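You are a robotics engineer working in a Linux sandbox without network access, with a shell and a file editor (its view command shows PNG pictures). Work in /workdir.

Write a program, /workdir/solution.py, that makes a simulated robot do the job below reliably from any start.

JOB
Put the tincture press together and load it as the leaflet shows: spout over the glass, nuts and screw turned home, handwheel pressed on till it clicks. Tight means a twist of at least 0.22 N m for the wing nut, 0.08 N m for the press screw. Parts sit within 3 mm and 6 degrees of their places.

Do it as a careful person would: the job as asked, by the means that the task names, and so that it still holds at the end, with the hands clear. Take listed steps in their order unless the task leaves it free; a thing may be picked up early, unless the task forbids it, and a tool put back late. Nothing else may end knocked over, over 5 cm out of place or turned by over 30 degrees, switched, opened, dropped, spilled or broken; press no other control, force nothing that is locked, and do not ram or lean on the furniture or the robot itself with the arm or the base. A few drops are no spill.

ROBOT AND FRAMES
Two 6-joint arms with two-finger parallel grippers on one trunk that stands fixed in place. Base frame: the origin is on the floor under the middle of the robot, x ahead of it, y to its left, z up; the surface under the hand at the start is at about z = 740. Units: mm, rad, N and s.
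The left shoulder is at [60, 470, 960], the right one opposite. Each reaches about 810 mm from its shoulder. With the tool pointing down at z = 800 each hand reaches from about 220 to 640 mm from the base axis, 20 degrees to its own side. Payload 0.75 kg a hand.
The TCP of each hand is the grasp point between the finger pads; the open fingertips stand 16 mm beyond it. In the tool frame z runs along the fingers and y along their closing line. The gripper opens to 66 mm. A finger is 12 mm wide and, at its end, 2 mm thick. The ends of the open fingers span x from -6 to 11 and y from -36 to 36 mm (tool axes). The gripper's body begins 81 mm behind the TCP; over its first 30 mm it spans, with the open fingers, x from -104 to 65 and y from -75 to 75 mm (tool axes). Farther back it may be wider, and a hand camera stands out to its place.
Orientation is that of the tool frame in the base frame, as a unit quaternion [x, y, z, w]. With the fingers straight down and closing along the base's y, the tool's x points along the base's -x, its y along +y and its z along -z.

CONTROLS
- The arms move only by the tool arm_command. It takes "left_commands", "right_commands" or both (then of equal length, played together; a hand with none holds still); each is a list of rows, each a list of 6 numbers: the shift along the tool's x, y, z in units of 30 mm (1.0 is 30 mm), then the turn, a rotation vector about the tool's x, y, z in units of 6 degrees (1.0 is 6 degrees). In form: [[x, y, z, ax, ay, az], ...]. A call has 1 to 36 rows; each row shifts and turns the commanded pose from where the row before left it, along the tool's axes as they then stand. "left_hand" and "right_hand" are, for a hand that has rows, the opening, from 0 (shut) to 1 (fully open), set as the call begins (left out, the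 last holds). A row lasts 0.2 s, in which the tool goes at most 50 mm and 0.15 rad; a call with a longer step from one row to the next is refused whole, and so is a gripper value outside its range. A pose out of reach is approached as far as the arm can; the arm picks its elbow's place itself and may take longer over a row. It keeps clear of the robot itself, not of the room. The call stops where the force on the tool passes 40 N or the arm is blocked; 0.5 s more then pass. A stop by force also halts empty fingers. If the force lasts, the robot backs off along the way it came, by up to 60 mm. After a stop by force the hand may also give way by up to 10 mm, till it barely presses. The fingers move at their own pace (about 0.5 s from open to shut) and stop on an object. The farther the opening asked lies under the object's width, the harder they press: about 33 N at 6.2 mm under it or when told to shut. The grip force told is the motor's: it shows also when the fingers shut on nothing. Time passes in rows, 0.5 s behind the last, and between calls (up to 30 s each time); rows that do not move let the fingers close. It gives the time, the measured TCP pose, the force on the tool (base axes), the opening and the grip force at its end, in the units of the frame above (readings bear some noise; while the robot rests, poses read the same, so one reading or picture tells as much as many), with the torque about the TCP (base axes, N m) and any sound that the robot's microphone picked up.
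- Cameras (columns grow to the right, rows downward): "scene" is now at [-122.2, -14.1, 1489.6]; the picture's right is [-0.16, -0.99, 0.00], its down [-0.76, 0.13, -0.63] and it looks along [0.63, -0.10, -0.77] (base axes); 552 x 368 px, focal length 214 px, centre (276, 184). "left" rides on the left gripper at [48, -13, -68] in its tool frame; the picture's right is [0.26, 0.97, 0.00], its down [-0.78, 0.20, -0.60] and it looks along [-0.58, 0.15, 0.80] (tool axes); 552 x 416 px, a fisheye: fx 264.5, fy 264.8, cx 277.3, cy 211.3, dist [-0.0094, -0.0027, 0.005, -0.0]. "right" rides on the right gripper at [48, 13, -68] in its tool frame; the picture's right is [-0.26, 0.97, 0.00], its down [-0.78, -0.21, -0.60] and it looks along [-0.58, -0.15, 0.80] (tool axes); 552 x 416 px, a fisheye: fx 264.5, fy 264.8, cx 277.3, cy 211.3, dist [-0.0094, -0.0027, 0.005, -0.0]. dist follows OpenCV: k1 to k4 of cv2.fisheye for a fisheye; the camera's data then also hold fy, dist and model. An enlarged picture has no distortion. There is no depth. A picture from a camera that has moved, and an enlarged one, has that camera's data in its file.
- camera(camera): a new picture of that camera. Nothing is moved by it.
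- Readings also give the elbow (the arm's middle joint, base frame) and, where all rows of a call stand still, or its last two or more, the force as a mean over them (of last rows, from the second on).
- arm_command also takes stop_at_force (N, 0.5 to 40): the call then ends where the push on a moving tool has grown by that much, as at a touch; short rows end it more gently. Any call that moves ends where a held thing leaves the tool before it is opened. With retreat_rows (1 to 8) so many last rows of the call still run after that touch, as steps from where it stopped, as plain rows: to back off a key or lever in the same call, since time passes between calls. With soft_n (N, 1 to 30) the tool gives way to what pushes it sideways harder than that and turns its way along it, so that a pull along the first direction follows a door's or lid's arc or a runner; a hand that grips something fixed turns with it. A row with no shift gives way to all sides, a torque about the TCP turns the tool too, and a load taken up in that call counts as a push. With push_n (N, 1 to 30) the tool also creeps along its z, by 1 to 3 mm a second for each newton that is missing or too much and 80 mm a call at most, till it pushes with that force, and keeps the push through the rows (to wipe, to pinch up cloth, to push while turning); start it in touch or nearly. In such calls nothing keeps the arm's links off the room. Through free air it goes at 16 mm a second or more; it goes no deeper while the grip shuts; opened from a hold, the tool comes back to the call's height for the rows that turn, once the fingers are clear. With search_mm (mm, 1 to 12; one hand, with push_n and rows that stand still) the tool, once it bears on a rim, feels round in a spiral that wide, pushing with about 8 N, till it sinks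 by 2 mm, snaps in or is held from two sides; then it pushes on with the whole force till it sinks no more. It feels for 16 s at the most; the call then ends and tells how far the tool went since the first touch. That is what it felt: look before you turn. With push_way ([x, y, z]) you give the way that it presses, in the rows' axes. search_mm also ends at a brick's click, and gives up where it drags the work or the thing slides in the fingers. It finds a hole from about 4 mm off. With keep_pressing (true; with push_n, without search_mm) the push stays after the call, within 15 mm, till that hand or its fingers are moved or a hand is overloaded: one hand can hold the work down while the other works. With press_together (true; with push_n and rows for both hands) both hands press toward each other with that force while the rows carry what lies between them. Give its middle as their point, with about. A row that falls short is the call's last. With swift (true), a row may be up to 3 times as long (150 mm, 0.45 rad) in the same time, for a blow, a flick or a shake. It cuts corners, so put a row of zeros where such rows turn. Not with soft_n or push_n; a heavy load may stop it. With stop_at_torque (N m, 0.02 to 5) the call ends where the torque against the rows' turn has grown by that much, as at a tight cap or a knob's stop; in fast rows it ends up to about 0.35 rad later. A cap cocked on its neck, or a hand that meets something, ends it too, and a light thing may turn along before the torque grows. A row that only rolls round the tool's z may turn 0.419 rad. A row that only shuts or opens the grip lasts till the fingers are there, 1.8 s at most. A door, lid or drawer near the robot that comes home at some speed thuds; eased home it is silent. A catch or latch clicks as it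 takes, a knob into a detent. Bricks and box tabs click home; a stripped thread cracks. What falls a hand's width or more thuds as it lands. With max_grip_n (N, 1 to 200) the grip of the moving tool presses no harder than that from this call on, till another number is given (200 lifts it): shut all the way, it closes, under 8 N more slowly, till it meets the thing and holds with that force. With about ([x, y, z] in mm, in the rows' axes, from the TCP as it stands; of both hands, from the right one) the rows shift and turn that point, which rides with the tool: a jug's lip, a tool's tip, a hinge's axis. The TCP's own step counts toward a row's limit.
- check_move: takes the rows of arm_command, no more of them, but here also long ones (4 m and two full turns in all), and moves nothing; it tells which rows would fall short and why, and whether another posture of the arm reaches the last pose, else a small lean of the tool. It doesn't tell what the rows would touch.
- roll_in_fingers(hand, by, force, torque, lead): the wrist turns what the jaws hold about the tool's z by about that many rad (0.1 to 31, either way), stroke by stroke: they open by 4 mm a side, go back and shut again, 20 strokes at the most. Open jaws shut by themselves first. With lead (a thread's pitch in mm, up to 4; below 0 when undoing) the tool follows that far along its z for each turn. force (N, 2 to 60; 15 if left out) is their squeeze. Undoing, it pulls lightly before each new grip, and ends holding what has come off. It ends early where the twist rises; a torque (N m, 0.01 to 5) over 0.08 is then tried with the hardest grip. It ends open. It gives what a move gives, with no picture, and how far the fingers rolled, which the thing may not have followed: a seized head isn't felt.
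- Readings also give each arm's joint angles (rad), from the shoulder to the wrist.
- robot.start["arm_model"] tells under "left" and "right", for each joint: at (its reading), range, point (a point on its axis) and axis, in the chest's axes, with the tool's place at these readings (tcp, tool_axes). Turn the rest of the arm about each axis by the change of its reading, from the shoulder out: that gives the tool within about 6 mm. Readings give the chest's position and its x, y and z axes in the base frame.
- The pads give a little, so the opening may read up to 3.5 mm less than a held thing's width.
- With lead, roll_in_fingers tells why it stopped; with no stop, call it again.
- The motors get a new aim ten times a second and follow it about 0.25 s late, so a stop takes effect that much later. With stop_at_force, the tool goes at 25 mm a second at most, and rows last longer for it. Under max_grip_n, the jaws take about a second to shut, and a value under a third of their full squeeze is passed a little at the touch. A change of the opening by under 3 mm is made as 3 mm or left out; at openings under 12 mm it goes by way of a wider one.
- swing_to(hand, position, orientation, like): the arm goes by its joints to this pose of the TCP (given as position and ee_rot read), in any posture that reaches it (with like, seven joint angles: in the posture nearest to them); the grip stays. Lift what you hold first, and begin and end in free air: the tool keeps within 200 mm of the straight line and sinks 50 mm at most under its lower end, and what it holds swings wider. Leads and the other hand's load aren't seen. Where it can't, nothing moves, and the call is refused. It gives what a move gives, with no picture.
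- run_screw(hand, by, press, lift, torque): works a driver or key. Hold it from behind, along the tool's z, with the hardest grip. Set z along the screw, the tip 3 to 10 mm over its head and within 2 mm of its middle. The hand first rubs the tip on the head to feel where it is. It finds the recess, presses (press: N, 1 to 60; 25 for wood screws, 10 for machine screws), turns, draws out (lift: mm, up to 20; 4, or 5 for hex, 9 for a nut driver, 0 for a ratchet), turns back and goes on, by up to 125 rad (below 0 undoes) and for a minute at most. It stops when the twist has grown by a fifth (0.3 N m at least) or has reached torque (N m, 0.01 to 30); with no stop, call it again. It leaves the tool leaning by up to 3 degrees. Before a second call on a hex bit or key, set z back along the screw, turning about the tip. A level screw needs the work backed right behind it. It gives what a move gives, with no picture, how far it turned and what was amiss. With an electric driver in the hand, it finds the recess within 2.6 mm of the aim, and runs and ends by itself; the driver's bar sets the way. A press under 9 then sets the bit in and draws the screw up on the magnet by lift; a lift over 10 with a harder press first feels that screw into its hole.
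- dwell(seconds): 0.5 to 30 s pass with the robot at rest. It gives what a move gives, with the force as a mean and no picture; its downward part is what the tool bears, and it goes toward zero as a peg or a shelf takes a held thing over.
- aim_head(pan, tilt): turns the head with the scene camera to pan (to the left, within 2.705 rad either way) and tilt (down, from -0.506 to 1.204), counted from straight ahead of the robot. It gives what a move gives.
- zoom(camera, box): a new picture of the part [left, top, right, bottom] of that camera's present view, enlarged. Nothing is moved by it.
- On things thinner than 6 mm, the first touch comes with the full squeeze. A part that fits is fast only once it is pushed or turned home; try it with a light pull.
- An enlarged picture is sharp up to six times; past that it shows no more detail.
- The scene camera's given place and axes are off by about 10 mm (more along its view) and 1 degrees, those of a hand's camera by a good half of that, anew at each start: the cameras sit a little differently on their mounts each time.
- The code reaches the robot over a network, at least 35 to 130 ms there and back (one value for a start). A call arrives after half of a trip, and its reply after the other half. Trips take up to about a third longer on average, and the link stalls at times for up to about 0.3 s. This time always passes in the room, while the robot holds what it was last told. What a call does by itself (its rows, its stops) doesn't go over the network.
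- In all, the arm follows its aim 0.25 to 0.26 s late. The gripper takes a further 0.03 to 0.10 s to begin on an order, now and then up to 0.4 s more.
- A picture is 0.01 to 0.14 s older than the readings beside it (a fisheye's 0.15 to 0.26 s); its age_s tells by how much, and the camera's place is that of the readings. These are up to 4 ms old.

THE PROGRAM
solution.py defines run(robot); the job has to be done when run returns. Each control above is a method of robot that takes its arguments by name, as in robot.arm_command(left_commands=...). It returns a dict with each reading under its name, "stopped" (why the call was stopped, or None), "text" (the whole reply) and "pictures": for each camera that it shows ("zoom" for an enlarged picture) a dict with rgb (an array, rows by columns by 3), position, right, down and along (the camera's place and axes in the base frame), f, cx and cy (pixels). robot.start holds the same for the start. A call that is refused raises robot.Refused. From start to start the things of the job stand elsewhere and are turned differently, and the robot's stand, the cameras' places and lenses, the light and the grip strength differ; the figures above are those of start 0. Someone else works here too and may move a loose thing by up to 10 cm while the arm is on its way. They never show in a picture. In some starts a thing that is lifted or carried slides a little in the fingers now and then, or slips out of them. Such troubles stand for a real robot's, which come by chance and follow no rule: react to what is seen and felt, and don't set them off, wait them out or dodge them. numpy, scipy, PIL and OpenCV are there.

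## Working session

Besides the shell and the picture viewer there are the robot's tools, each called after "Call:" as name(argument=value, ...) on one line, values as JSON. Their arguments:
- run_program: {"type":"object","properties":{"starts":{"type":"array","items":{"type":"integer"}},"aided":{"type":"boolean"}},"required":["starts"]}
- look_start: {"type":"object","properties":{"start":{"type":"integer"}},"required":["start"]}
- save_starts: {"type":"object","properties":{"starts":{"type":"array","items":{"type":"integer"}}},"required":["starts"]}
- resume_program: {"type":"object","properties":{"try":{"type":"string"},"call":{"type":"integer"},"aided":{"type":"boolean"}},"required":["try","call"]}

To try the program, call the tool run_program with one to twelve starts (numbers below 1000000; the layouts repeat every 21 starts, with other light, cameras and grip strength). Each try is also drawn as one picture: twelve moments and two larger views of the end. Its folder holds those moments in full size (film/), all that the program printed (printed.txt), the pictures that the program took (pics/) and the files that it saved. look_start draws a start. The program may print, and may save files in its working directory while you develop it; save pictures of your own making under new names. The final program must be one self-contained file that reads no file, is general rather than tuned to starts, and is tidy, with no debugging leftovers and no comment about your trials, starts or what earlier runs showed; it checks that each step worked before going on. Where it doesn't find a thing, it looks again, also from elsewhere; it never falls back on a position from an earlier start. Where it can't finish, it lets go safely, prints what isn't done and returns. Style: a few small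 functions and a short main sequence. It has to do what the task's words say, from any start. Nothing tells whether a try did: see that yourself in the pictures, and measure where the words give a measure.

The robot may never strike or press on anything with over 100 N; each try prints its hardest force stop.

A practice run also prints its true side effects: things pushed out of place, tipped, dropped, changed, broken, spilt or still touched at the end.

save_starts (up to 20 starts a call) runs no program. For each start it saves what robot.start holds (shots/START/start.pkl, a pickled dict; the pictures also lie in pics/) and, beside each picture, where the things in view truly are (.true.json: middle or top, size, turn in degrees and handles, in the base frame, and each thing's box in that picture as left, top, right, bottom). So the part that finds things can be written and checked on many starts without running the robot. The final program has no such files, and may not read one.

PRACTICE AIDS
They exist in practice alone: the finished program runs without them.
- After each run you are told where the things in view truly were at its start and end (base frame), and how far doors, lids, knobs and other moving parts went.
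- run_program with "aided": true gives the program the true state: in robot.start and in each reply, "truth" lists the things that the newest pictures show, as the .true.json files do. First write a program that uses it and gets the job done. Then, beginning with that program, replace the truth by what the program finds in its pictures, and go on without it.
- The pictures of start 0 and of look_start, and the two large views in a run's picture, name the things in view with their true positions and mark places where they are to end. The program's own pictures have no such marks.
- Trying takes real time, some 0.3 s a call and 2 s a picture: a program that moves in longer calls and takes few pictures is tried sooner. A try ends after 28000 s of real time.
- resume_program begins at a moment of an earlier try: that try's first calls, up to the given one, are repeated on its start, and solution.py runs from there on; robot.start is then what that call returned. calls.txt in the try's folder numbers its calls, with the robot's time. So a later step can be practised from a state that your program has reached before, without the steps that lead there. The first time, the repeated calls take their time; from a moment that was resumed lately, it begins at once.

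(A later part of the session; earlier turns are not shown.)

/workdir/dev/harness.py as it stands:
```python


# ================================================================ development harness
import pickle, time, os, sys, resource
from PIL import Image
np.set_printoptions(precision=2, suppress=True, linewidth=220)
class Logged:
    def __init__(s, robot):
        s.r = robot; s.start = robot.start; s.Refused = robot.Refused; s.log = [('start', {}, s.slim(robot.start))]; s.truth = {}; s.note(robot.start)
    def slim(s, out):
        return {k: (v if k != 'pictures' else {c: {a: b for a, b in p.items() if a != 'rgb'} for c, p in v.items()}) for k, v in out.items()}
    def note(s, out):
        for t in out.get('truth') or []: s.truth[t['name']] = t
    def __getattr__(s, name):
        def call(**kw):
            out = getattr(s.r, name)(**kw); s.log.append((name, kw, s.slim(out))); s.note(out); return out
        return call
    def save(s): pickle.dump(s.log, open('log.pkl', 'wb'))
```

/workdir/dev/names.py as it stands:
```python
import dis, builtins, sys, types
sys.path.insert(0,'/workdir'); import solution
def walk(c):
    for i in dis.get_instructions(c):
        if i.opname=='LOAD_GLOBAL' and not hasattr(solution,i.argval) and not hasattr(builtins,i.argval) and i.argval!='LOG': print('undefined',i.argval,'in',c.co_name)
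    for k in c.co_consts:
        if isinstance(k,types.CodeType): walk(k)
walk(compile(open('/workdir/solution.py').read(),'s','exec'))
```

```bash
cd /workdir; cat > build.sh <<'E'
#!/bin/bash
# build.sh [dev files...] : joins the modules; without arguments, the development lines are left out
cd /workdir
if [ $# -gt 0 ]; then cat src/*.py dev/harness.py > solution.py; for f in "$@"; do cat dev/$f >> solution.py; done
else cat src/*.py | grep -vE '^\s*(note|tell|checkpoint)\(' > solution.py; fi
python3 -c "import solution" && wc -l solution.py
python3 dev/names.py
E
./build.sh; awk 'length>120 {print FILENAME":"FNR": "length}' src/*.py | wc -l; grep -nvE '^\s*(note|tell|checkpoint)\(' src/*.py | awk -F: '{l=$0; sub(/^[^:]*:[^:]*:/,"",l); if(length(l)>120) print $1":"$2": "l}'; python3 -m pyflakes solution.py 2>&1 | head; cat -s solution.py | wc -l
```

```text
1926 solution.py
34
src/2_arm.py:65:         return np.all((read > LOWEST_JOINTS + spare) & (read < HIGHEST_JOINTS - spare), -1) & (reach > 240 * np.sin(q[..., 0]))
src/4_shapes.py:159:     grasps=[grasp for x in POSTS for grasp in grasps(0, 135, ANY_WAY, 60, 14, 60, (0.5, 0.65, 0.8), frame=pose(x, AXIS_Y))])
src/4_shapes.py:240:     + [grasp for rest in PRONE for grasp in grasps(0, 11, around(2), 2, 24, 44, frame=inv(rest) @ pose(39), firm=False)])
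src/4_shapes.py:245:     + [edge(spoke - [0, 0, 1], False, True) for spoke in SPOKES] + [edge(spoke - [0, 0, 10], False) for spoke in SPOKES],
src/4_shapes.py:260:     edges=[edge((FINGER_LINE[k:k + 2] + [0, WIDEST / 2, 0]) * [1, side, 1], False) for k in (0, 1, 3) for side in (-1, 1)])
src/6_room.py:41:                          lattice((-116, -45), (-25, 25), (-100, -142)), lattice((-35, 35), (-35, 35), (-150, -220), 24)])
src/7_finding.py:77:     face = crop(np.any([covered(solid, T) for solid in shape.solids if place(T, solid.corners)[:, 2].max() > shape.face - 12], 0))
src/7_finding.py:89:     turned = np.concatenate([pose(yaw=yaws if lean(rest) else shape.yaws(10 / shape.radius)) @ rest for rest in shape.rests])
src/7_finding.py:107:         return pose(*middle[:2, 3], TABLE, heading(T) + np.array([0, 0, 0, PI])) @ [np.eye(4), ON_BACK, ON_SIDE, ON_SIDE]
src/8_bench.py:106:         cameras = (pose(*point, draw(-PI, PI), PI - steep * np.sqrt(draw(0, 1))) @ pose(z=-draw(*far), yaw=draw(-PI, PI))
src/8_bench.py:164:             bases[-1] = max(bases[-1], bases[-1] @ ABOUT_FACE, key=lambda T: sum(support for _, support in fit_all(T, 1.4)))
src/8_bench.py:167:             found = [(view, inv(view.pose) @ T, len(self.bases)) for view, (T, support) in zip(views, fits) if support > 0.65]
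src/8_bench.py:188:     fits = [fit(view, shape, T, [*doubt[:5], max(doubt[5], 0.2 * (lean(T) > 0.5))], others, windows=windows) for T in starts]
src/8_bench.py:224:         measure(bench, view, part, rivals(part.shape, part.pose), [7, 7, 3, 0.008, 0.008, 0.06 * (part.shape.turns > 0)])
src/9_handling.py:53:         spots = np.concatenate([free_spots(shape, terrain.free * zone, count // n) for zone, n in ((shared, 1), (near, 2))])
src/9_handling.py:86:             other, share = fit(view, self.shape, pads @ pose(pitch=swing) @ inv(pads) @ self.pose, 3 * IN_HAND, axes=pads)
src/9_handling.py:96:         return efforts(self.arm, [Grasp(inv(self.in_tool), self.grasp.width, self.grasp.opening)], places, terrain)[:, 0]
src/9_handling.py:236:     errors = np.array([norm(place(off, np.array([[0, 0, part.shape.height / 2]]))[0, :2]), max(off[2, 3] - slack, -off[2, 3] - 4), lean(off), turn])
src/9r_clearing.py:15:                     + efforts(arm, firm, press @ pose(z=part.drop) @ part.seats, terrain).min(0) for arm in bench.arms], (0, 2))
src/9r_clearing.py:85:     costs = np.max([[efforts(arm, pinches, stage, terrain) for arm in bench.arms] for stage in paths[best].swapaxes(0, 1)], 0)
src/9s_base.py:90:     costs = 2 * np.maximum(short + 28, 0) + 300 * (short > -5) + [sum(pull.cost for pull in course) for course in courses]
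src/9s_base.py:92:         stretch = 0.15 * (np.maximum(centre - 560, 0) + np.maximum(bench.from_shoulders(part.pose[:3, 3]) - 560, 0)).min(1)
src/9s_base.py:93:         costs += 3 * stretch if part is bench.screw else np.where(in_the_way(paths, part), RELAY, np.minimum(stretch, RELAY))
src/9s_base.py:101:     costs = np.max([efforts(pull.arm, grips, pose(*share * pull.shift) @ pull.path[:1], Terrain([(BASE, T)] + fixed, bench.beyond))[0]
src/9s_base.py:146:         T, support = fit(arm.look(), BASE, guess, [6, 6, 3, 0.02, 0.02, 0.1], axes=guess @ pose(*post), windows=(3, 2, 1.5))
src/9t_threads.py:38:         part.pose = part.pose @ pose(z=-to_go if bears else -depth, yaw=heading(inv(part.pose) @ arm.tool @ inv(grasp.tool)))
python3.13: No module named pyflakes
1810
```

```bash
cd /workdir; ls; cat build.sh; wc -l src/*.py solution.py
```

```text
build.sh
dev
mont.py
nn.sh
pics
runs
shots
solution.py
src
start0
#!/bin/bash
# build.sh [dev files...] : joins the modules; without arguments, the development lines are left out
cd /workdir
if [ $# -gt 0 ]; then cat src/*.py dev/harness.py > solution.py; for f in "$@"; do cat dev/$f >> solution.py; done
else cat src/*.py | grep -vE '^\s*(note|tell|checkpoint)\(' > solution.py; fi
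python3 -c "import solution" && wc -l solution.py
python3 dev/names.py
    85 src/1_geometry.py
   194 src/2_arm.py
    24 src/3_camera.py
   262 src/4_shapes.py
   154 src/5_vision.py
    88 src/6_room.py
   112 src/7_finding.py
   297 src/8_bench.py
   261 src/9_handling.py
   124 src/9r_clearing.py
   172 src/9s_base.py
   101 src/9t_threads.py
    78 src/9z_main.py
  1926 solution.py
  3878 total
```

```bash
cd /workdir; cat src/1_geometry.py src/2_arm.py src/3_camera.py
```

```text
"""Assemble and load the tincture press with two camera-guided arms.

Lengths are in mm and angles in rad. Poses are 4 x 4 matrices, or stacks of them.
"""
from contextlib import suppress
from dataclasses import dataclass, field, replace
from functools import lru_cache

import cv2
import numpy as np
from numpy.linalg import inv, norm
from scipy.ndimage import gaussian_filter1d
from scipy.optimize import least_squares
from scipy.spatial import ConvexHull
from scipy.spatial.transform import Rotation

TABLE = 740.0
PI = np.pi
RANDOM = np.random.default_rng(0)


class Setback(Exception):
    """A step did not work; it may after another look."""


class OutOfReach(Setback):
    """No way was found to carry a part."""


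# ---------------------------------------------------------------- geometry

def pose(x=0, y=0, z=0, yaw=0, pitch=0, roll=0):
    """A shift followed by turns about z, y and x. Arrays give a stack of poses."""
    v = np.stack(np.broadcast_arrays(x, y, z, yaw, pitch, roll), -1).astype(float)
    T = np.zeros(v.shape[:-1] + (4, 4))
    turns = Rotation.from_euler("ZYX", v.reshape(-1, 6)[:, 3:]).as_matrix()
    T[..., :3, :3] = turns.reshape(v.shape[:-1] + (3, 3))
    T[..., :3, 3], T[..., 3, 3] = v[..., :3], 1
    return T


def twist(v):
    """The pose of a shift and a rotation vector."""
    v = np.asarray(v, float)
    T = np.zeros(v.shape[:-1] + (4, 4))
    T[..., :3, :3] = Rotation.from_rotvec(v[..., 3:]).as_matrix()
    T[..., :3, 3], T[..., 3, 3] = v[..., :3], 1
    return T


def untwist(T):
    return np.concatenate([T[..., :3, 3], Rotation.from_matrix(T[..., :3, :3]).as_rotvec()], -1)


def place(T, points):
    """Points of shape (n, 3), taken through one pose or a stack of them."""
    return points @ np.swapaxes(T[..., :3, :3], -1, -2) + T[..., None, :3, 3]


def unit(v):
    return v / norm(v)


def mesh(*axes):
    """Every combination of the values, as one flat array for each axis."""
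    return [a.ravel() for a in np.meshgrid(*axes, indexing="ij")]


def around(n):
    return np.arange(n) * 2 * PI / n


def heading(T):
    return np.arctan2(T[..., 1, 0], T[..., 0, 0])


def lean(T):
    return np.arccos(np.clip(T[..., 2, 2], -1, 1))


def apart(A, B):
    """How far two poses differ: their height counts half and their turn at a lever of 40 mm."""
    return norm(np.r_[(A - B)[:3, 3] * [1, 1, 0.5], untwist(inv(A) @ B)[3:] * 40])


# ---------------------------------------------------------------- arms

UPPER_ARM, CROOK, FOREARM, HAND, FINGERTIP, WIDEST = 305.86, 0.196, 300.0, 199.75, 16.0, 66.0
LOWEST_JOINTS = np.array([-2.2, -1.5, 0.5, -1.4, 0.4, -2.95])
HIGHEST_JOINTS = np.array([2.2, 1.21, 2.95, 1.4, 2.12, 2.95])


class Arm:
    """One arm with its camera. Joints and poses are true ones: the readings plus the calibration."""

    def __init__(self, robot, name):
        self.robot, self.name, self.side = robot, name, 1 if name == "right" else -1
        self.shoulder = np.array([60, -470 * self.side, 960.0])
        self.offsets, self.mount_error = np.zeros(6), np.zeros(6)
        self.sag, self.heard_snap, self.stalls, self.misses = np.zeros(6), False, 0, []
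        self.take(robot.start)
        self.restart()
        self.lens = Lens(robot.start["pictures"][name])
        self.mount = inv(self.forward(self.read)) @ self.lens.given

    def take(self, reply):
        self.read = np.array(reply[self.name + "_joint angles"])[[0, 1, 3, 4, 5, 6]]
        self.gap = reply[self.name + "_finger_gap"]
        self.force = np.array(reply[self.name + "_force"])
        self.torque = -np.array(reply[self.name + "_torque"]) @ self.forward(self.read)[:3, 2]
        self.heard_snap |= "snap" in reply["text"]
        self.stopped = reply.get("stopped") or ("out of reach" if "out of reach" in reply["text"] else None)
        self.reply = reply

    @property
    def joints(self):
        return self.read + self.offsets

    @property
    def tool(self):
        return self.forward(self.joints)

    @property
    def camera(self):
        """The camera's pose in the tool's frame."""
        return twist(self.mount_error) @ self.mount

    def elbow(self, q):
        return (pose(*self.shoulder, self.side * q[..., 0], q[..., 1] + CROOK)
                @ pose(z=UPPER_ARM, pitch=q[..., 2] - CROOK))

    def forward(self, q):
        return (self.elbow(q) @ pose(z=FOREARM, yaw=self.side * q[..., 3], pitch=q[..., 4])
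                @ pose(z=HAND, yaw=self.side * q[..., 5]))

    def inverse(self, T):
        wrist = T[..., :3, 3] - HAND * T[..., :3, 2] - self.shoulder
        far, waist = norm(wrist, axis=-1), np.arctan2(wrist[..., 1], wrist[..., 0])
        bend = np.arccos(np.clip((far**2 - UPPER_ARM**2 - FOREARM**2) / (2 * UPPER_ARM * FOREARM), -1, 0.962))
        upper = np.arccos(wrist[..., 2] / far) - np.arctan2(FOREARM * np.sin(bend), UPPER_ARM + FOREARM * np.cos(bend))
        M = np.swapaxes(pose(yaw=waist, pitch=upper + bend), -1, -2) @ T
        return np.stack([self.side * waist, upper - CROOK, bend + CROOK,
                         self.side * np.arctan2(M[..., 1, 2], M[..., 0, 2]), lean(M),
                         self.side * np.arctan2(M[..., 2, 1], -M[..., 2, 0])], -1)

    def allows(self, q, spare=0.0):
        """Whether the joints are in their ranges and the elbow does not stick out at the robot's side."""
        read = q - self.offsets
        reach = UPPER_ARM * np.sin(q[..., 1] + CROOK) + FOREARM * np.sin(q[..., 1] + q[..., 2])
        return np.all((read > LOWEST_JOINTS + spare) & (read < HIGHEST_JOINTS - spare), -1) & (reach > 240 * np.sin(q[..., 0]))

    def misgivings(self, tools):
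        """A cost for poses like those in which something went wrong before."""
        return sum((20 * np.exp(-(norm((tools - T)[..., :3, 3], axis=-1) / 120) ** 2
                                - (norm((tools - T)[..., :3, :3], axis=(-1, -2)) / 0.6) ** 2) for T in self.misses), 0)

    def lag(self, q, way):
        """How far the readings rest from the aim after the joints came along the given way (+1 or -1)."""
        play = np.array([5.5, 4 + 11 * np.sin(max(q[1] + CROOK, 0)), 9, 4, 4, 4]) / 1000
        return self.sag + [0, 0.003 + play[1], 0.012, 0, 0, 0] - play * way

    def restart(self):
        """Go on from where the arm is, after a move that ended on its own terms."""
        self.plan, self.way = self.read, np.zeros(6)
        self.aim = self.read - self.lag(self.read, 0)

    def learn(self, share):
        """Take in where the soft joints came to rest. What sag cannot explain is an error in the aim as reckoned."""
        sag = self.sag + share * np.clip(self.read - self.plan, -0.03, 0.03)
        self.sag = np.clip(sag, -0.008, 0.008)
        self.aim = self.aim + sag - self.sag

    @property
    def planned(self):
        return self.forward(self.plan + self.offsets)

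    def rows(self, path, step=15, turn=0.13, reversal=0.002):
        """Rows of [shift, turn] that lead gently through the joint angles and take up the joints' play."""
        path, aims = np.vstack([self.plan, path - self.offsets]), [self.aim]
        for here, there in zip(path, path[1:]):
            self.way = np.clip(self.way + (there - here) / reversal, -1, 1)
            aims += [here - self.lag(here, self.way), there - self.lag(there, self.way)]
        aims = resample(np.array(aims), np.arange(len(aims)), np.linspace(0, len(aims) - 1, 8 * len(aims) - 7))
        moves = steps(self.forward(aims))
        cost = np.r_[0, np.cumsum(np.maximum(norm(moves[:, :3], axis=1) / step, norm(moves[:, 3:], axis=1) / turn))]
        ramp = np.arange(int(cost[-1] * 1.05) + 3)
        pace = np.minimum(np.minimum(ramp + 1, ramp[::-1] + 0.5), 2)
        aims = resample(aims, cost, np.r_[0, np.cumsum(pace)] / pace.sum() * cost[-1])
        self.plan, self.aim = path[-1], aims[-1]
        poses = self.forward(aims)
        poses[:, :3, 3] = poses[:, :3, 3].round(1)      # as the controller rounds each row
        return np.vstack([steps(poses), np.zeros(6)])

    def roll(self, angle, pace=0.4):
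        """Rows that turn the last joint alone; clockwise, looking along the fingers, is positive."""
        count = int(abs(angle) / pace) + 1
        self.plan, self.aim = (q + [0, 0, 0, 0, 0, self.side * angle] for q in (self.plan, self.aim))
        return np.vstack([np.tile([0, 0, 0, 0, 0, angle / count], (count, 1)), np.zeros(6)])

    def send(self, rows, opening=None, **options):
        """Play the rows; whether they ran to their end."""
        scaled = (rows / np.repeat([30, np.radians(6)], 3)).tolist()
        if opening is not None:
            options[self.name + "_hand"] = float(np.clip(opening / WIDEST, 0, 1))
        for first in range(0, len(scaled), 36):
            try:
                self.take(self.robot.arm_command(**{self.name + "_commands": scaled[first:first + 36]}, **options))
            except self.robot.Refused as refusal:
                self.restart()
                raise Setback(f"a move of the {self.name} arm was refused: {refusal}") from None
            if self.stopped or "push_n" in options:
                self.restart()
                return not self.stopped
        return True

    def fly(self, rows):
        """Play rows that are meant to meet nothing."""
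        if not self.send(rows):
            raise Setback(f"the {self.name} arm was stopped: {self.stopped}")

    def glide(self, goal, step=15):
        """Go along a straight line, into touch if need be."""
        here = self.planned
        move = untwist(inv(here) @ goal)
        count = int(max(norm(move[:3]) / 15, norm(move[3:]) / 0.15)) + 1
        path = self.inverse(here @ twist(np.outer(np.arange(1, count + 1) / count, move)))
        return self.send(self.rows(self.within_limits(path, self.plan), step, reversal=0.005))

    def within_limits(self, path, first):
        path = np.unwrap(np.vstack([first, path]), axis=0)[1:]
        return np.clip(path, LOWEST_JOINTS + self.offsets, HIGHEST_JOINTS + self.offsets)

    def settle(self, goal, within=1.0):
        """Come down to a pose in free air, each joint from one side, until the readings agree with it."""
        end, above = self.inverse(np.array([goal, pose(z=7) @ goal]))
        if not self.allows(end, -0.02) or abs(end - self.joints).max() > 1:
            raise Setback(f"the {self.name} arm is at the end of its reach")
        run_up = np.where(above > end, 1, -1) * np.clip(abs(above - end), 0.004, 0.06)
        for share in (0.8, 0.5, 0.3, 0):
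            self.fly(np.vstack([self.rows(end + run_up), self.rows(end)]))
            if apart(self.tool, goal) < within:
                break
            self.learn(share)

    def push(self, force, **options):
        """Press straight down with a force in N."""
        self.send(np.zeros((5, 6)), push_n=force, push_way=(-self.tool[2, :3]).tolist(), **options)

    def grip(self, opening, force=200):
        return self.send(np.zeros((3, 6)), opening, max_grip_n=force)

    def clear(self, lens, X, gap):
        """Which points of the camera's frame are in a picture and not behind a finger."""
        seen = lens.shows(lens.project(X)) & (X[:, 2] > 0.55 * norm(X, axis=1))
        for side, finger in zip((-1, 1), FINGERS):
            to_finger = pose(y=-side * gap / 2) @ self.camera
            seen &= ~finger.hides(place(to_finger, X), to_finger[:3, 3], 1.0)
        return seen

    def look(self, shape=None, T=None):
        """A picture from the hand's camera, enlarged on a shape at T if that is small enough."""
        X = place(inv(self.tool @ self.camera) @ T, shape.cloud) if shape else np.zeros((0, 3))
        pixels = self.lens.project(X[self.clear(self.lens, X, self.gap)])
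        half = max(np.ptp(pixels, axis=0).max() / 2 + 28, 50) if len(pixels) else np.inf
        if half > 150:
            return View(self, self.robot.camera(camera=self.name)["pictures"][self.name])
        middle = np.clip((pixels.min(0) + pixels.max(0)) / 2, half, self.lens.size - half)
        box = np.r_[middle - half, middle + half].tolist()
        return View(self, self.robot.zoom(camera=self.name, box=box)["pictures"]["zoom"])


def steps(poses):
    return untwist(inv(poses[:-1]) @ poses[1:])


def resample(path, marks, wanted):
    return np.stack([np.interp(wanted, marks, column) for column in path.T], -1)


# ---------------------------------------------------------------- cameras

class Lens:
    """The projection of one picture, fisheye or not, and the camera's pose as the robot gives it."""

    def __init__(self, picture):
        self.focal = np.array([picture["f"], picture.get("fy", picture["f"])])
        self.centre = np.array([picture["cx"], picture["cy"]]) - 0.5
        self.size = np.array(picture["rgb"].shape[1::-1])
        self.bulge = picture["dist"] if picture.get("model") == "fisheye" else None
        axes = Rotation.from_matrix(np.transpose([picture[k] for k in ("right", "down", "along")]))
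        self.given = twist(np.r_[picture["position"], axes.as_rotvec()])

    def project(self, X):
        if self.bulge is None:
            return self.centre + self.focal * X[..., :2] / np.maximum(X[..., 2:], 1e-3)
        off = np.hypot(X[..., :1], X[..., 1:2]) + 1e-9
        angle = np.minimum(np.arctan2(off, X[..., 2:]), 1.6)
        return self.centre + self.focal * X[..., :2] * angle * np.polyval([*self.bulge[::-1], 1], angle**2) / off

    def shows(self, pixels, margin=3):
        return np.all((pixels >= margin) & (pixels < self.size - 1 - margin), -1)
```

```bash
cd /workdir; cat src/4_shapes.py src/5_vision.py
```

```text
# ---------------------------------------------------------------- shapes

def circle(r, z, x=0, y=0, n=48):
    return np.c_[x + r * np.cos(around(n)), y + r * np.sin(around(n)), np.full(n, z)]


def rectangle(x0, x1, y0, y1, z):
    return np.array([(x0, y0, z), (x1, y0, z), (x1, y1, z), (x0, y1, z)], float)


def prism(outline, other_z):
    return np.vstack([outline, outline * [1, 1, 0] + [0, 0, other_z]])


def cylinder(r, z0, z1, x=0, y=0):
    return prism(circle(r, z0, x, y, 20), z1)


def upright(r, z0, z1):
    return r, (0, 0, z0), (0, 0, z1)


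def edge(corners, closed=True, far_side=False):
    """Rows of point, direction and a flag for edges that only show where they face away from the eye."""
    corners = np.array(corners, float)
    corners = np.vstack([corners, corners[:1]]) if closed else corners
    marks = np.r_[0, np.cumsum(norm(np.diff(corners, axis=0), axis=1))]
    count = int(2.6 * np.sqrt(marks[-1])) + 1
    wanted = (np.arange(count) + 0.5) / count * marks[-1]
    points = resample(corners, marks, wanted)
    along = resample(corners, marks, wanted + 0.01) - points
    return np.c_[points, along / norm(along, axis=1)[:, None], np.full(count, far_side)]


class Solid:
    """A convex body, with a convex hollow if it has one."""

    def __init__(self, corners, hollow=None):
        self.corners, self.hollow = np.array(corners, float), None if hollow is None else Solid(hollow)
        self.faces = np.unique(ConvexHull(self.corners).equations.round(4), axis=0)

    def span(self, points, eye, grow):
        """The stretch of each line from a point (0) to the eye (1) that lies inside."""
        room = grow - self.faces[:, 3] - points @ self.faces[:, :3].T
        rate = (eye - points) @ self.faces[:, :3].T + 1e-9
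        return (np.where(rate < 0, room / rate, 0).max(1).clip(0, None),
                np.where(rate > 0, room / rate, 1).min(1).clip(None, 1))

    def hides(self, points, eye, grow=-0.4):
        enter, leave = self.span(points, eye, grow)
        if self.hollow is None:
            return enter < leave
        first, last = self.hollow.span(points, eye, -grow)
        return (enter < leave) & ((first > enter) | (last < leave))


def tube(outer, inner, z0, z1, y=0):
    return Solid(cylinder(outer, z0, z1, 0, y), cylinder(inner + 0.2, z0 - 1, z1 + 1, 0, y))


@dataclass(eq=False)
class Grasp:
    tool: np.ndarray    # the tool's pose in the part's frame
    width: float
    opening: float
    firm: bool = True   # fit to mount the part with, not just to shift it on the table
    squeeze: float = 200
    risk: float = 0     # a cost for holding the part so
    toll: float = 0.01  # and one for each mm that it is carried so


def grasps(y, z, yaws, floor, width, opening, tilts=(0, 0.2, 0.4, 0.6, 0.8), frame=np.eye(4), **kind):
    """Grasps at a point y from the axis, turned round the axis and tilted, with the fingertips above a floor."""
    yaw, tilt = mesh(yaws, np.unique(np.r_[tilts, np.negative(tilts)]))
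    depth = np.minimum((z - floor - 6 * abs(np.sin(tilt))) / np.cos(tilt), 12)
    tools = frame @ pose(z=z, yaw=yaw) @ pose(y=y, pitch=PI + tilt) @ pose(x=-3.5, z=depth - FINGERTIP)
    return [Grasp(tool, width, opening, **kind) for tool in tools]


@dataclass(eq=False)
class Shape:
    """What a part looks like and how it is held. Its origin is the middle of its underside."""
    name: str
    colour: str
    face: float                                     # the height over the table at which that colour shows
    solids: list
    edges: list
    rounds: list = field(default_factory=list)      # the radius and the two ends of each cylinder
    grasps: list = field(default_factory=list)
    turns: int = 0                                  # its symmetry about z; 0 for a round part
    spin: float = 0                                 # how far it may have turned about z unnoticed
    rests: tuple = (np.eye(4),)                     # the poses that it can lie in
    leans: tuple = ()                               # others that it can be let go in
    support: float = 0.55                           # the share of its edges that a good picture shows
    fallen: "Shape" = None                          # how it lies and is held once it has toppled

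    def __post_init__(self):
        self.edges = np.vstack(self.edges)
        self.corners = np.vstack([solid.corners for solid in self.solids])
        self.cloud = np.vstack([self.corners, self.edges[:, :3]])
        self.height = self.corners[:, 2].max()
        self.radius = norm(place(self.rests[0], self.corners)[:, :2], axis=1).max()

    def middle(self, T):
        """The upright frame at the middle of the shape at T."""
        return pose(*place(T, np.array([[0, 0, self.height / 2]]))[0], heading(T))

    def yaws(self, step):
        """The turns about z that look different."""
        return np.arange(0, 2 * PI / self.turns - 1e-6, step) if self.turns else np.zeros(1)

    def outline(self, eye):
        """The points and directions of the edges that an eye in the shape's frame sees."""
        rows = [self.edges]
        for r, *ends in self.rounds:
            axis = unit(np.subtract(*ends))
            side = np.cross(axis, eye - ends[0])
            share = min(r / norm(side), 1)
            for sign in (-1, 1):
                rows.append(edge(ends + r * (sign * np.sqrt(1 - share**2) * unit(side)
                                             + share * unit(np.cross(side, axis))), False))
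        rows = np.vstack(rows)
        faces_eye = np.sum((eye - rows[:, :3]) * np.cross(rows[:, 3:6], [0, 0, 1]), 1) > 0
        rows = rows[~(faces_eye & (rows[:, 6] > 0))]
        rows = rows[~self.hides(rows[:, :3], eye)]
        return rows[:, :3], rows[:, 3:6]

    def hides(self, points, eye, grow=-0.4):
        return np.any([solid.hides(points, eye, grow) for solid in self.solids], 0) & (self.colour != "clear")


def rim_edges(outer, inner, z0, z1, y):
    return [edge(circle(outer, z0, 0, y)), edge(circle(outer, z1, 0, y), far_side=True),
            edge(circle(inner, z0, 0, y)), edge(circle(inner, z1, 0, y)[::-1], far_side=True)]


AXIS_Y, GLASS_Y, POSTS = 26.8, -57.6, (-75, 75)
ABOUT_FACE = pose(0, 2 * AXIS_Y, 0, PI)     # the base turned so shows the same block and posts
BLOCK = rectangle(-93.8, 93.8, -30, 83.4, 53.9)
WING = np.array([(8.5, 0, 2.1), (12, 0, 4.2), (20, 0, 12), (20, 0, 21), (14, 0, 22), (7, 0, 11)])
WINGS = [WING * [side, 1, 1] for side in (-1, 1)]
LYING, TIPPED = (pose(z=8.5 * np.cos(dip), roll=PI / 2 + dip) @ pose(z=-11) for dip in (0, 0.55))
ROLLED = LYING @ pose(yaw=[0, -0.31, 0.31])     # a lying nut rolls on its hub until a wing meets the table
SPOKE = np.array([(11, -6, 19), (23, -8, 19), (29, -4.5, 19), (29, 4.5, 19), (23, 8, 19), (11, 6, 19)], float)
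SPOKES = place(pose(yaw=around(4)), SPOKE)
HEXAGON = place(pose(yaw=PI / 6), circle(12.7, 102, n=6))
ANY_WAY = around(24)

BASE = Shape(
    "base", "blue", 54, turns=1, support=0.45,
    solids=[Solid(prism(BLOCK, 6)), Solid(prism(rectangle(-100, 100, -86, 86, 6), 0))]
    + [Solid(cylinder(r, 55, top, x, AXIS_Y)) for x in POSTS for r, top in ((7, 175), (4, 209))]
    + [tube(55.3, 50.5, 55, 59, y=AXIS_Y), tube(25.5, 21.7, 7, 10.5, y=GLASS_Y)],
    edges=[edge(BLOCK), edge(BLOCK * [1, 1, 0] + [0, 0, 8.5]), edge(rectangle(-100, 100, -86, 86, 6))]
    + [edge([corner, corner * [1, 1, 0] + [0, 0, 8]], False) for corner in BLOCK]
    + rim_edges(55.3, 50.5, 55.5, 59.3, AXIS_Y) + rim_edges(25.5, 21.8, 7.4, 10.8, GLASS_Y)
    + [edge(circle(r, z, x, AXIS_Y)) for x in POSTS for r, z in ((7, 55), (7, 175), (3, 209))],
    rounds=[(r, (x, AXIS_Y, z0), (x, AXIS_Y, z1)) for x in POSTS for r, z0, z1 in ((7, 55, 175), (4, 175, 207))],
    grasps=[grasp for x in POSTS for grasp in grasps(0, 135, ANY_WAY, 60, 14, 60, (0.5, 0.65, 0.8), frame=pose(x, AXIS_Y))])
GLASS = Shape(
    "glass", "clear", 26,
    solids=[Solid(cylinder(21, 0, 44))],
    edges=[edge(circle(r, z)) for r, z in ((21, 44), (17.7, 44), (21, 0.5))]
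    + [edge(circle(21, z)[::-1], far_side=True) for z in (38.4, 40.6)], rounds=[upright(21, 2, 42)],
    grasps=grasps(0, 33, ANY_WAY, 23, 42, 62))
PAN = Shape(
    "pan", "bright", 10, turns=1, spin=0.08,
    solids=[Solid(cylinder(50, 0, 3)), tube(50, 46.2, 3, 18), Solid(cylinder(3.7, 3, 13)),
            Solid(place(pose(0, -50, 8.8, roll=PI / 2), cylinder(2.7, 0, 36)))],
    edges=[edge(circle(50, 18)), edge(circle(46.2, 18)), edge(circle(2.6, 13)),
           edge(place(pose(0, -45.9, 8.8, roll=PI / 2), circle(2.5, 0)))],
    rounds=[(2.7, (0, -52, 8.8), (0, -79, 8.8))],
    grasps=grasps(48, 13, ANY_WAY[np.cos(ANY_WAY) > -0.85], 6.5, 4, 24)
    + grasps(-48, 13, ANY_WAY[np.cos(ANY_WAY) < 0.85], 6.5, 4, 24))
DISC = Shape(
    "disc", "bright", 10,
    solids=[tube(29, 4.2, 0, 10)],
    edges=[edge(circle(29, 8.8)), edge(circle(29, 0)), edge(circle(4.4, 10))],
    grasps=grasps(0, 7, ANY_WAY, 2, 58, 66))
SLEEVE = Shape(
    "sleeve", "bright", 65,
    solids=[tube(33, 29.5, 0, 65)],
    edges=[edge(circle(33, 65)), edge(circle(29.5, 63.8))], rounds=[upright(33, 2, 63)],
    grasps=[grasp for y in (-31.3, 31.3) for grasp in grasps(y, 57, ANY_WAY, 45, 3.5, 22, (0, 0.25, 0.5))])
BUNDLE = Shape(
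    "bundle", "herb", 36, support=0.45,
    solids=[Solid(cylinder(26, 0, 40))],
    edges=[edge(circle(24.5, 40))], rounds=[upright(26.5, 8, 32)],
    grasps=grasps(0, 32, ANY_WAY, 24, 53, 66, squeeze=5))
PLATE = Shape(
    "plate", "dark", 10,
    solids=[Solid(cylinder(29, 0, 7.7)), Solid(cylinder(12, 7, 34))],
    edges=[edge(circle(29, 7.7)), edge(circle(29, 0.3)), edge(circle(12, 34)), edge(circle(9, 34))],
    rounds=[upright(12, 8, 33)],
    grasps=grasps(0, 27, ANY_WAY, 17, 24, 46))
BAR = Shape(
    "crossbar", "green", 16, turns=2, spin=0.05,
    solids=[Solid(prism(rectangle(-92, 92, -15, 15, 16), 0)), Solid(cylinder(12, 16, 22))],
    edges=[edge(rectangle(-92, 92, -15, 15, 16)), edge(rectangle(-92, 92, -15, 15, 0)),
           edge(circle(12, 22)), edge(circle(7.3, 22)), edge(circle(12, 16))]
    + [edge(circle(r, z, x)) for x in POSTS for r, z in ((5.5, 16), (4.5, 15))],
    grasps=grasps(0, 10, around(2), 3, 30, 54))
ON_BACK, ON_SIDE = pose(z=22, roll=PI), pose(z=15, roll=PI / 2) @ pose(z=-11)
BAR.fallen = replace(
    BAR, rests=(ON_BACK, ON_SIDE), leans=(np.eye(4), *pose(z=92, pitch=[-PI / 2, PI / 2]) @ pose(z=-8)),
    grasps=BAR.grasps + grasps(0, 16, around(2), 7, 30, 54, frame=inv(ON_BACK), firm=False)
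    + grasps(0, 15, around(2), 3, 22, 46, frame=inv(ON_SIDE), firm=False))
FRAME = Shape(
    "base with crossbar", "blue", 54, support=0.45, rounds=BASE.rounds,
    solids=BASE.solids + [Solid(solid.corners + [0, AXIS_Y, 175]) for solid in BAR.solids],
    edges=[BASE.edges[abs(BASE.edges[:, 2] - 57.5) > 2.2], BAR.edges + [0, AXIS_Y, 175, 0, 0, 0, 0]])
NUT = Shape(
    "wing nut", "bright", 9, turns=2, spin=0.18, support=0.45, rests=(np.eye(4), LYING, TIPPED),
    leans=(*ROLLED[1:], *(pose(z=8.5 * abs(np.sin(roll)), roll=roll) for roll in (-0.55, -0.4, -0.2, 0.2, 0.4, 0.55))),
    solids=[Solid(cylinder(8.5, 0, 11))] + [Solid(np.vstack([w + [0, 1.75, 0], w - [0, 1.75, 0]])) for w in WINGS],
    edges=[edge(circle(r, z)) for r in (8.5, 5.1) for z in (0, 11.1)]
    + [edge(w[k:k + 2] + [0, y, 0], False) for w in WINGS for y in (-1.75, 1.75) for k in range(5)],
    rounds=[upright(8.45, 0, 11)],
    grasps=grasps(0, 16, around(2) + PI / 2, 7, 40, 56, (0, 0.2, 0.4, 0.6))
    + grasps(0, 7, around(2), 1.5, 17, 40, (0, 0.4, 0.7), firm=False)
    + grasps(0, 8.5, around(2), 2, 13, 36, (0, 0.3, 0.55, 0.8), inv(LYING) @ pose(y=5.5), firm=False)
    + [grasp for rest in (*ROLLED, TIPPED) for grasp in grasps(
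        0, 8.5, around(2) + PI / 2, 0, 40, 54, (0.2, 0.45, 0.65, 0.85), inv(rest) @ pose(y=-5),
        firm=False, squeeze=6, toll=0.09)])
SCREW = Shape(
    "press screw", "bright", 110, turns=2, spin=0.2,
    solids=[Solid(prism(HEXAGON, 86)), Solid(prism(rectangle(-4, 4, -4, 4, 110), 102)),
            Solid(cylinder(5.8, 40.5, 86)), Solid(cylinder(4.5, 0, 41))],
    edges=[edge(HEXAGON), edge(HEXAGON - [0, 0, 16]), edge(rectangle(-4, 4, -4, 4, 109)),
           edge(rectangle(-4, 4, -4, 4, 102)), edge(circle(5.8, 40.5)), edge(circle(4.5, 3))]
    + [edge([corner, corner - [0, 0, 16]], False) for corner in HEXAGON],
    rounds=[upright(5.8, 41, 85), upright(4.5, 4, 40)],
    grasps=grasps(0, 96, around(6) + PI / 2, 87, 22, 44))
for end_on in SCREW.grasps:
    end_on.risk = 12 * (end_on.tool[2, 0] > 0.3)    # the camera then looks along the screw and cannot tell its lean
PRONE = pose(31, 0, 11, pitch=PI / 2 - 0.075) @ pose(z=-86, yaw=around(6))
SCREW.fallen = replace(
    SCREW, face=10, support=0.45, rests=(PRONE[0],), leans=(*PRONE[1:],),
    grasps=grasps(0, 94, around(6), 87, 24, 44, (0.6, 0.8, 1.0))
    + [grasp for rest in PRONE for grasp in grasps(0, 11, around(2), 2, 24, 44, frame=inv(rest) @ pose(39), firm=False)])
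WHEEL = Shape(
    "handwheel", "red", 18, turns=4, spin=0.12,
    solids=[Solid(cylinder(11, 0, 20))] + [Solid(prism(spoke, 9)) for spoke in SPOKES],
    edges=[edge(circle(10, 20)), edge(circle(11, 0))]
    + [edge(spoke - [0, 0, 1], False, True) for spoke in SPOKES] + [edge(spoke - [0, 0, 10], False) for spoke in SPOKES],
    grasps=grasps(0, 14, around(4), 7, 58, 66))
HOLDER = Shape(
    "holder", "pine", 40, turns=4, spin=0.08,
    solids=[Solid(prism(rectangle(-30, 30, -30, 30, 40), 0))],
    edges=[edge(rectangle(-30, 30, -30, 30, 40)), edge(rectangle(-30, 30, -30, 30, 0))]
    + [edge([corner, corner - [0, 0, 40]], False) for corner in rectangle(-30, 30, -30, 30, 40)])

FINGER = np.array([(x, y, z) for z, xs, ys in ((15.7, (-0.7, 9.5), (0, 1.5)), (-41, (-22, 26), (4, 22)),
                                               (-48, (-26, 30), (4, 28)), (-71, (-20, 24), (5, 29)))
                   for x in xs for y in ys], float)
FINGERS = [Solid(FINGER * [1, side, 1]) for side in (-1, 1)]
FINGER_LINE = np.array([(-12.7, 2.7, -18.3), (-0.7, 0, 15.7), (9.5, 0, 15.4), (9.5, 1.2, 15.4), (19.1, 12, -23.3)])
OPEN_FINGERS = Shape(
    "fingers", "dark", 0, solids=[Solid(cylinder(1, 0, 1))],
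    edges=[edge((FINGER_LINE[k:k + 2] + [0, WIDEST / 2, 0]) * [1, side, 1], False) for k in (0, 1, 3) for side in (-1, 1)])


# ---------------------------------------------------------------- seeing

class View(Lens):
    """One picture from a hand camera."""

    def __init__(self, arm, picture):
        super().__init__(picture)
        self.arm, self.read, self.gap = arm, arm.read, arm.gap
        self.in_tool = inv(arm.forward(self.read)) @ self.given
        self.pixels = picture["rgb"]

    @property
    def rgb(self):
        return np.float32(self.pixels) / 255

    def pose_for(self, offsets, mount_error):
        return self.arm.forward(self.read + offsets) @ twist(mount_error) @ self.in_tool

    @property
    def pose(self):
        return self.pose_for(self.arm.offsets, self.arm.mount_error)

    @property
    def tool(self):
        return self.pose @ inv(self.arm.camera)

    def outline(self, shape, T, others=()):
        """Visible edge points of a shape at T, in its own frame, with their pixels and normals."""
        to_camera = inv(self.pose) @ T
        eye = inv(to_camera)[:3, 3]
        points, along = shape.outline(eye)
        seen = self.arm.clear(self, place(to_camera, points), self.gap) | (shape is OPEN_FINGERS)
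        for other, at in others:
            to_other = inv(at) @ T
            seen &= ~other.hides(place(to_other, points), place(to_other, eye[None])[0], 0.2)
        points, along = points[seen], along[seen]
        pixels = self.project(place(to_camera, points))
        run = self.project(place(to_camera, points + 0.1 * along)) - pixels
        return points, pixels, run[:, ::-1] * [1, -1] / (norm(run, axis=1)[:, None] + 1e-9)

    def scale(self, T):
        return self.focal[0] / norm(T[:3, 3] - self.pose[:3, 3])

    @lru_cache(3)
    def smooth(self, size):
        return cv2.GaussianBlur(np.sqrt(self.rgb + 0.01), (0, 0), 0.7 * size)

    @lru_cache(1)
    def edge_strengths(self):
        """For eight directions, how strong an edge lies at each pixel."""
        dx, dy = (cv2.Scharr(self.smooth(1), cv2.CV_32F, *d) / 32 for d in ((1, 0), (0, 1)))
        xx, xy, yy = (np.einsum("ijk,ijk->ij", a, b) for a, b in ((dx, dx), (dx, dy), (dy, dy)))
        strength = 255 * np.clip(np.sqrt(xx + yy) * 20 - 0.2, 0, 1)
        return [np.uint8(strength * ((c * c * xx + 2 * c * s * xy + s * s * yy) / (xx + yy + 1e-9)) ** 4)
                for c, s in np.float32(circle(1, 0, n=16)[:8, :2])]

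    @lru_cache(6)
    def edge_maps(self, spread):
        """The same within `spread` pixels."""
        near = (cv2.dilate(strength, np.ones((spread | 1, spread | 1))) for strength in self.edge_strengths())
        return np.array([np.pad(cv2.GaussianBlur(image, (0, 0), spread / 2)[1:-1, 1:-1], 1) for image in near])

    def edge_merit(self, shape, T, moves, blur, others):
        """For each of the poses T @ moves, how much of the shape's outline the picture shows."""
        points, _, normals = (a[::2] for a in self.outline(shape, T, others))
        maps = self.edge_maps(2 ** int(np.log2(np.clip(blur * self.scale(T), 1, 32)) + 0.5))
        pixels = self.project(place(inv(self.pose) @ T @ moves, points))
        u, v = np.moveaxis(np.clip(pixels + 0.5, 0, self.size - 1).astype(int), -1, 0)
        direction = np.round(np.arctan2(normals[:, 1], normals[:, 0]) * 8 / PI).astype(int) % 8
        return maps[direction, v, u].sum(1, dtype=float)

    def nearest_edges(self, pixels, normals, window):
        """The distance along each normal to the likeliest edge within the window, and whether there is one."""
        size = 2 ** int(np.log2(max(window / 3, 1)))
        offs = np.arange(-window - size, window + size + 0.01, size / 2)
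        across = normals[:, None, ::-1] * [1, -1]
        line = pixels[:, None] + offs[:, None] * normals[:, None]
        colours = sum(sample(self.smooth(size), line + k * size * across) for k in (-1.5, 0, 1.5)) / 3
        slope = norm(gaussian_filter1d(colours, 1.0, axis=1, order=1, mode="nearest"), axis=2) * 1.15
        before, peak, after = slope[:, :-2], slope[:, 1:-1], slope[:, 2:]
        merit = ((peak >= before) & (peak > after)) * np.minimum(peak, 0.06) * np.exp(-1.4 * (offs[1:-1] / window) ** 2)
        best = np.arange(len(pixels)), merit.argmax(1)
        shift = (before[best] - after[best]) / (before[best] - 2 * peak[best] + after[best] - 1e-9)
        return offs[1:-1][best[1]] + size / 4 * np.clip(shift, -1, 1), (merit[best] > 0) & (peak[best] > 0.011)


def sample(image, pixels):
    return cv2.remap(image, pixels.astype(np.float32), None, cv2.INTER_LINEAR, borderMode=cv2.BORDER_REPLICATE)


def search(view, shape, T, modes, others):
    """The mix of the modes (rows of small moves) that best lays the shape on the picture's edges."""
    trials = np.vstack([np.zeros(len(modes)), RANDOM.normal(size=(4000, len(modes)))])
    for blur in np.geomspace(max(abs(modes[:3, :3]).max() / 2.5, 1), 0.6, 7):
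        moves = twist(trials @ modes)
        merit = view.edge_merit(shape, T @ moves[0], inv(moves[0]) @ moves, blur, others)
        best = trials[np.argsort(-merit * np.exp(-0.005 * np.sum(trials**2, 1)))[:30]]
        scatter = RANDOM.multivariate_normal(np.zeros(len(modes)), 0.3 * np.cov(best.T), 1200)
        trials = np.vstack([best, np.tile(best, (40, 1)) + scatter])
    return best[0]


def refine(view, shape, T, modes, mix, others, windows):
    """Draw the outline onto the nearest edges, within ever smaller windows."""
    for window in windows:
        points, pixels, normals = view.outline(shape, T @ twist(mix @ modes), others)
        if len(points) < 8:
            return T, 0.0
        reach = max(window * view.scale(T), 2)
        offs, found = view.nearest_edges(pixels, normals, reach)
        moved = view.project(place(inv(view.pose) @ T @ twist((mix + 1e-3 * np.eye(len(mix))) @ modes), points))
        rates = np.sum((moved - pixels) * normals, -1) / 1e-3
        weights = found / (1 + (offs / (0.4 * reach)) ** 2) ** 2 / (0.7 * reach) ** 2
        mix = mix + np.linalg.solve(np.eye(len(mix)) + rates * weights @ rates.T, rates @ (weights * offs) - mix)
    return T @ twist(mix @ modes), np.sum(found & (abs(offs) < 0.5 * reach)) / max(len(points), 25)


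def fit(view, shape, T, doubt, others=(), axes=None, windows=(2, 1.5, 1, 0.6, 0.6)):
    """The pose of a shape that is expected within `doubt` of T, along and about the axes of a frame.

    Gives the pose and the share of the visible edges that were found there.
    """
    axes = inv(T) @ (shape.middle(T) if axes is None else axes)
    modes = np.vstack([untwist(axes @ twist(1e-3 * np.diag(doubt)) @ inv(axes)) / 1e-3, [0, 0, 0, 0, 0, shape.spin]])
    mixes = np.zeros(len(modes)), search(view, shape, T, modes, others)
    return max((refine(view, shape, T, modes, mix, others, windows) for mix in mixes), key=lambda found: found[1])


def calibrate(arms, sightings, bases):
    """Find the joint offsets, camera mounts and base poses that explain where the cameras saw the base.

    A sighting is a view, the base's pose in its camera's frame and that pose's number in `bases`.
    """
    def misses(x):
        frames = pose(x[24::3], x[25::3], TABLE, x[26::3]) @ pose(0, AXIS_Y, 100)
        out = []
        for arm, values in zip(arms, x[:24].reshape(2, 12)):
            out.append(values / np.repeat([0.015, 0.04, 6, 0.006], 3))
            out.append((twist(values[6:]) @ arm.mount @ arm.fingers_seen)[:3, 3] / 0.3)
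            own = [(v.read, v.in_tool @ seen @ pose(0, AXIS_Y, 100), n) for v, seen, n in sightings if v.arm is arm]
            if own:
                read, seen, number = map(np.array, zip(*own))
                found = arm.forward(read + values[:6]) @ twist(values[6:]) @ seen
                out.append((untwist(inv(frames[number]) @ found) / np.repeat([0.7, 0.0025], 3)).ravel())
        return np.concatenate(out)

    start = np.concatenate([np.r_[arm.offsets, arm.mount_error] for arm in arms]
                           + [(*T[:2, 3], heading(T)) for T in bases])
    x = least_squares(misses, start, loss="soft_l1", f_scale=2, x_scale="jac", ftol=1e-5).x
    for arm, values in zip(arms, x[:24].reshape(2, 12)):
        arm.offsets, arm.mount_error = values[:6], values[6:]
    bases[:] = pose(x[24::3], x[25::3], TABLE, x[26::3])
```

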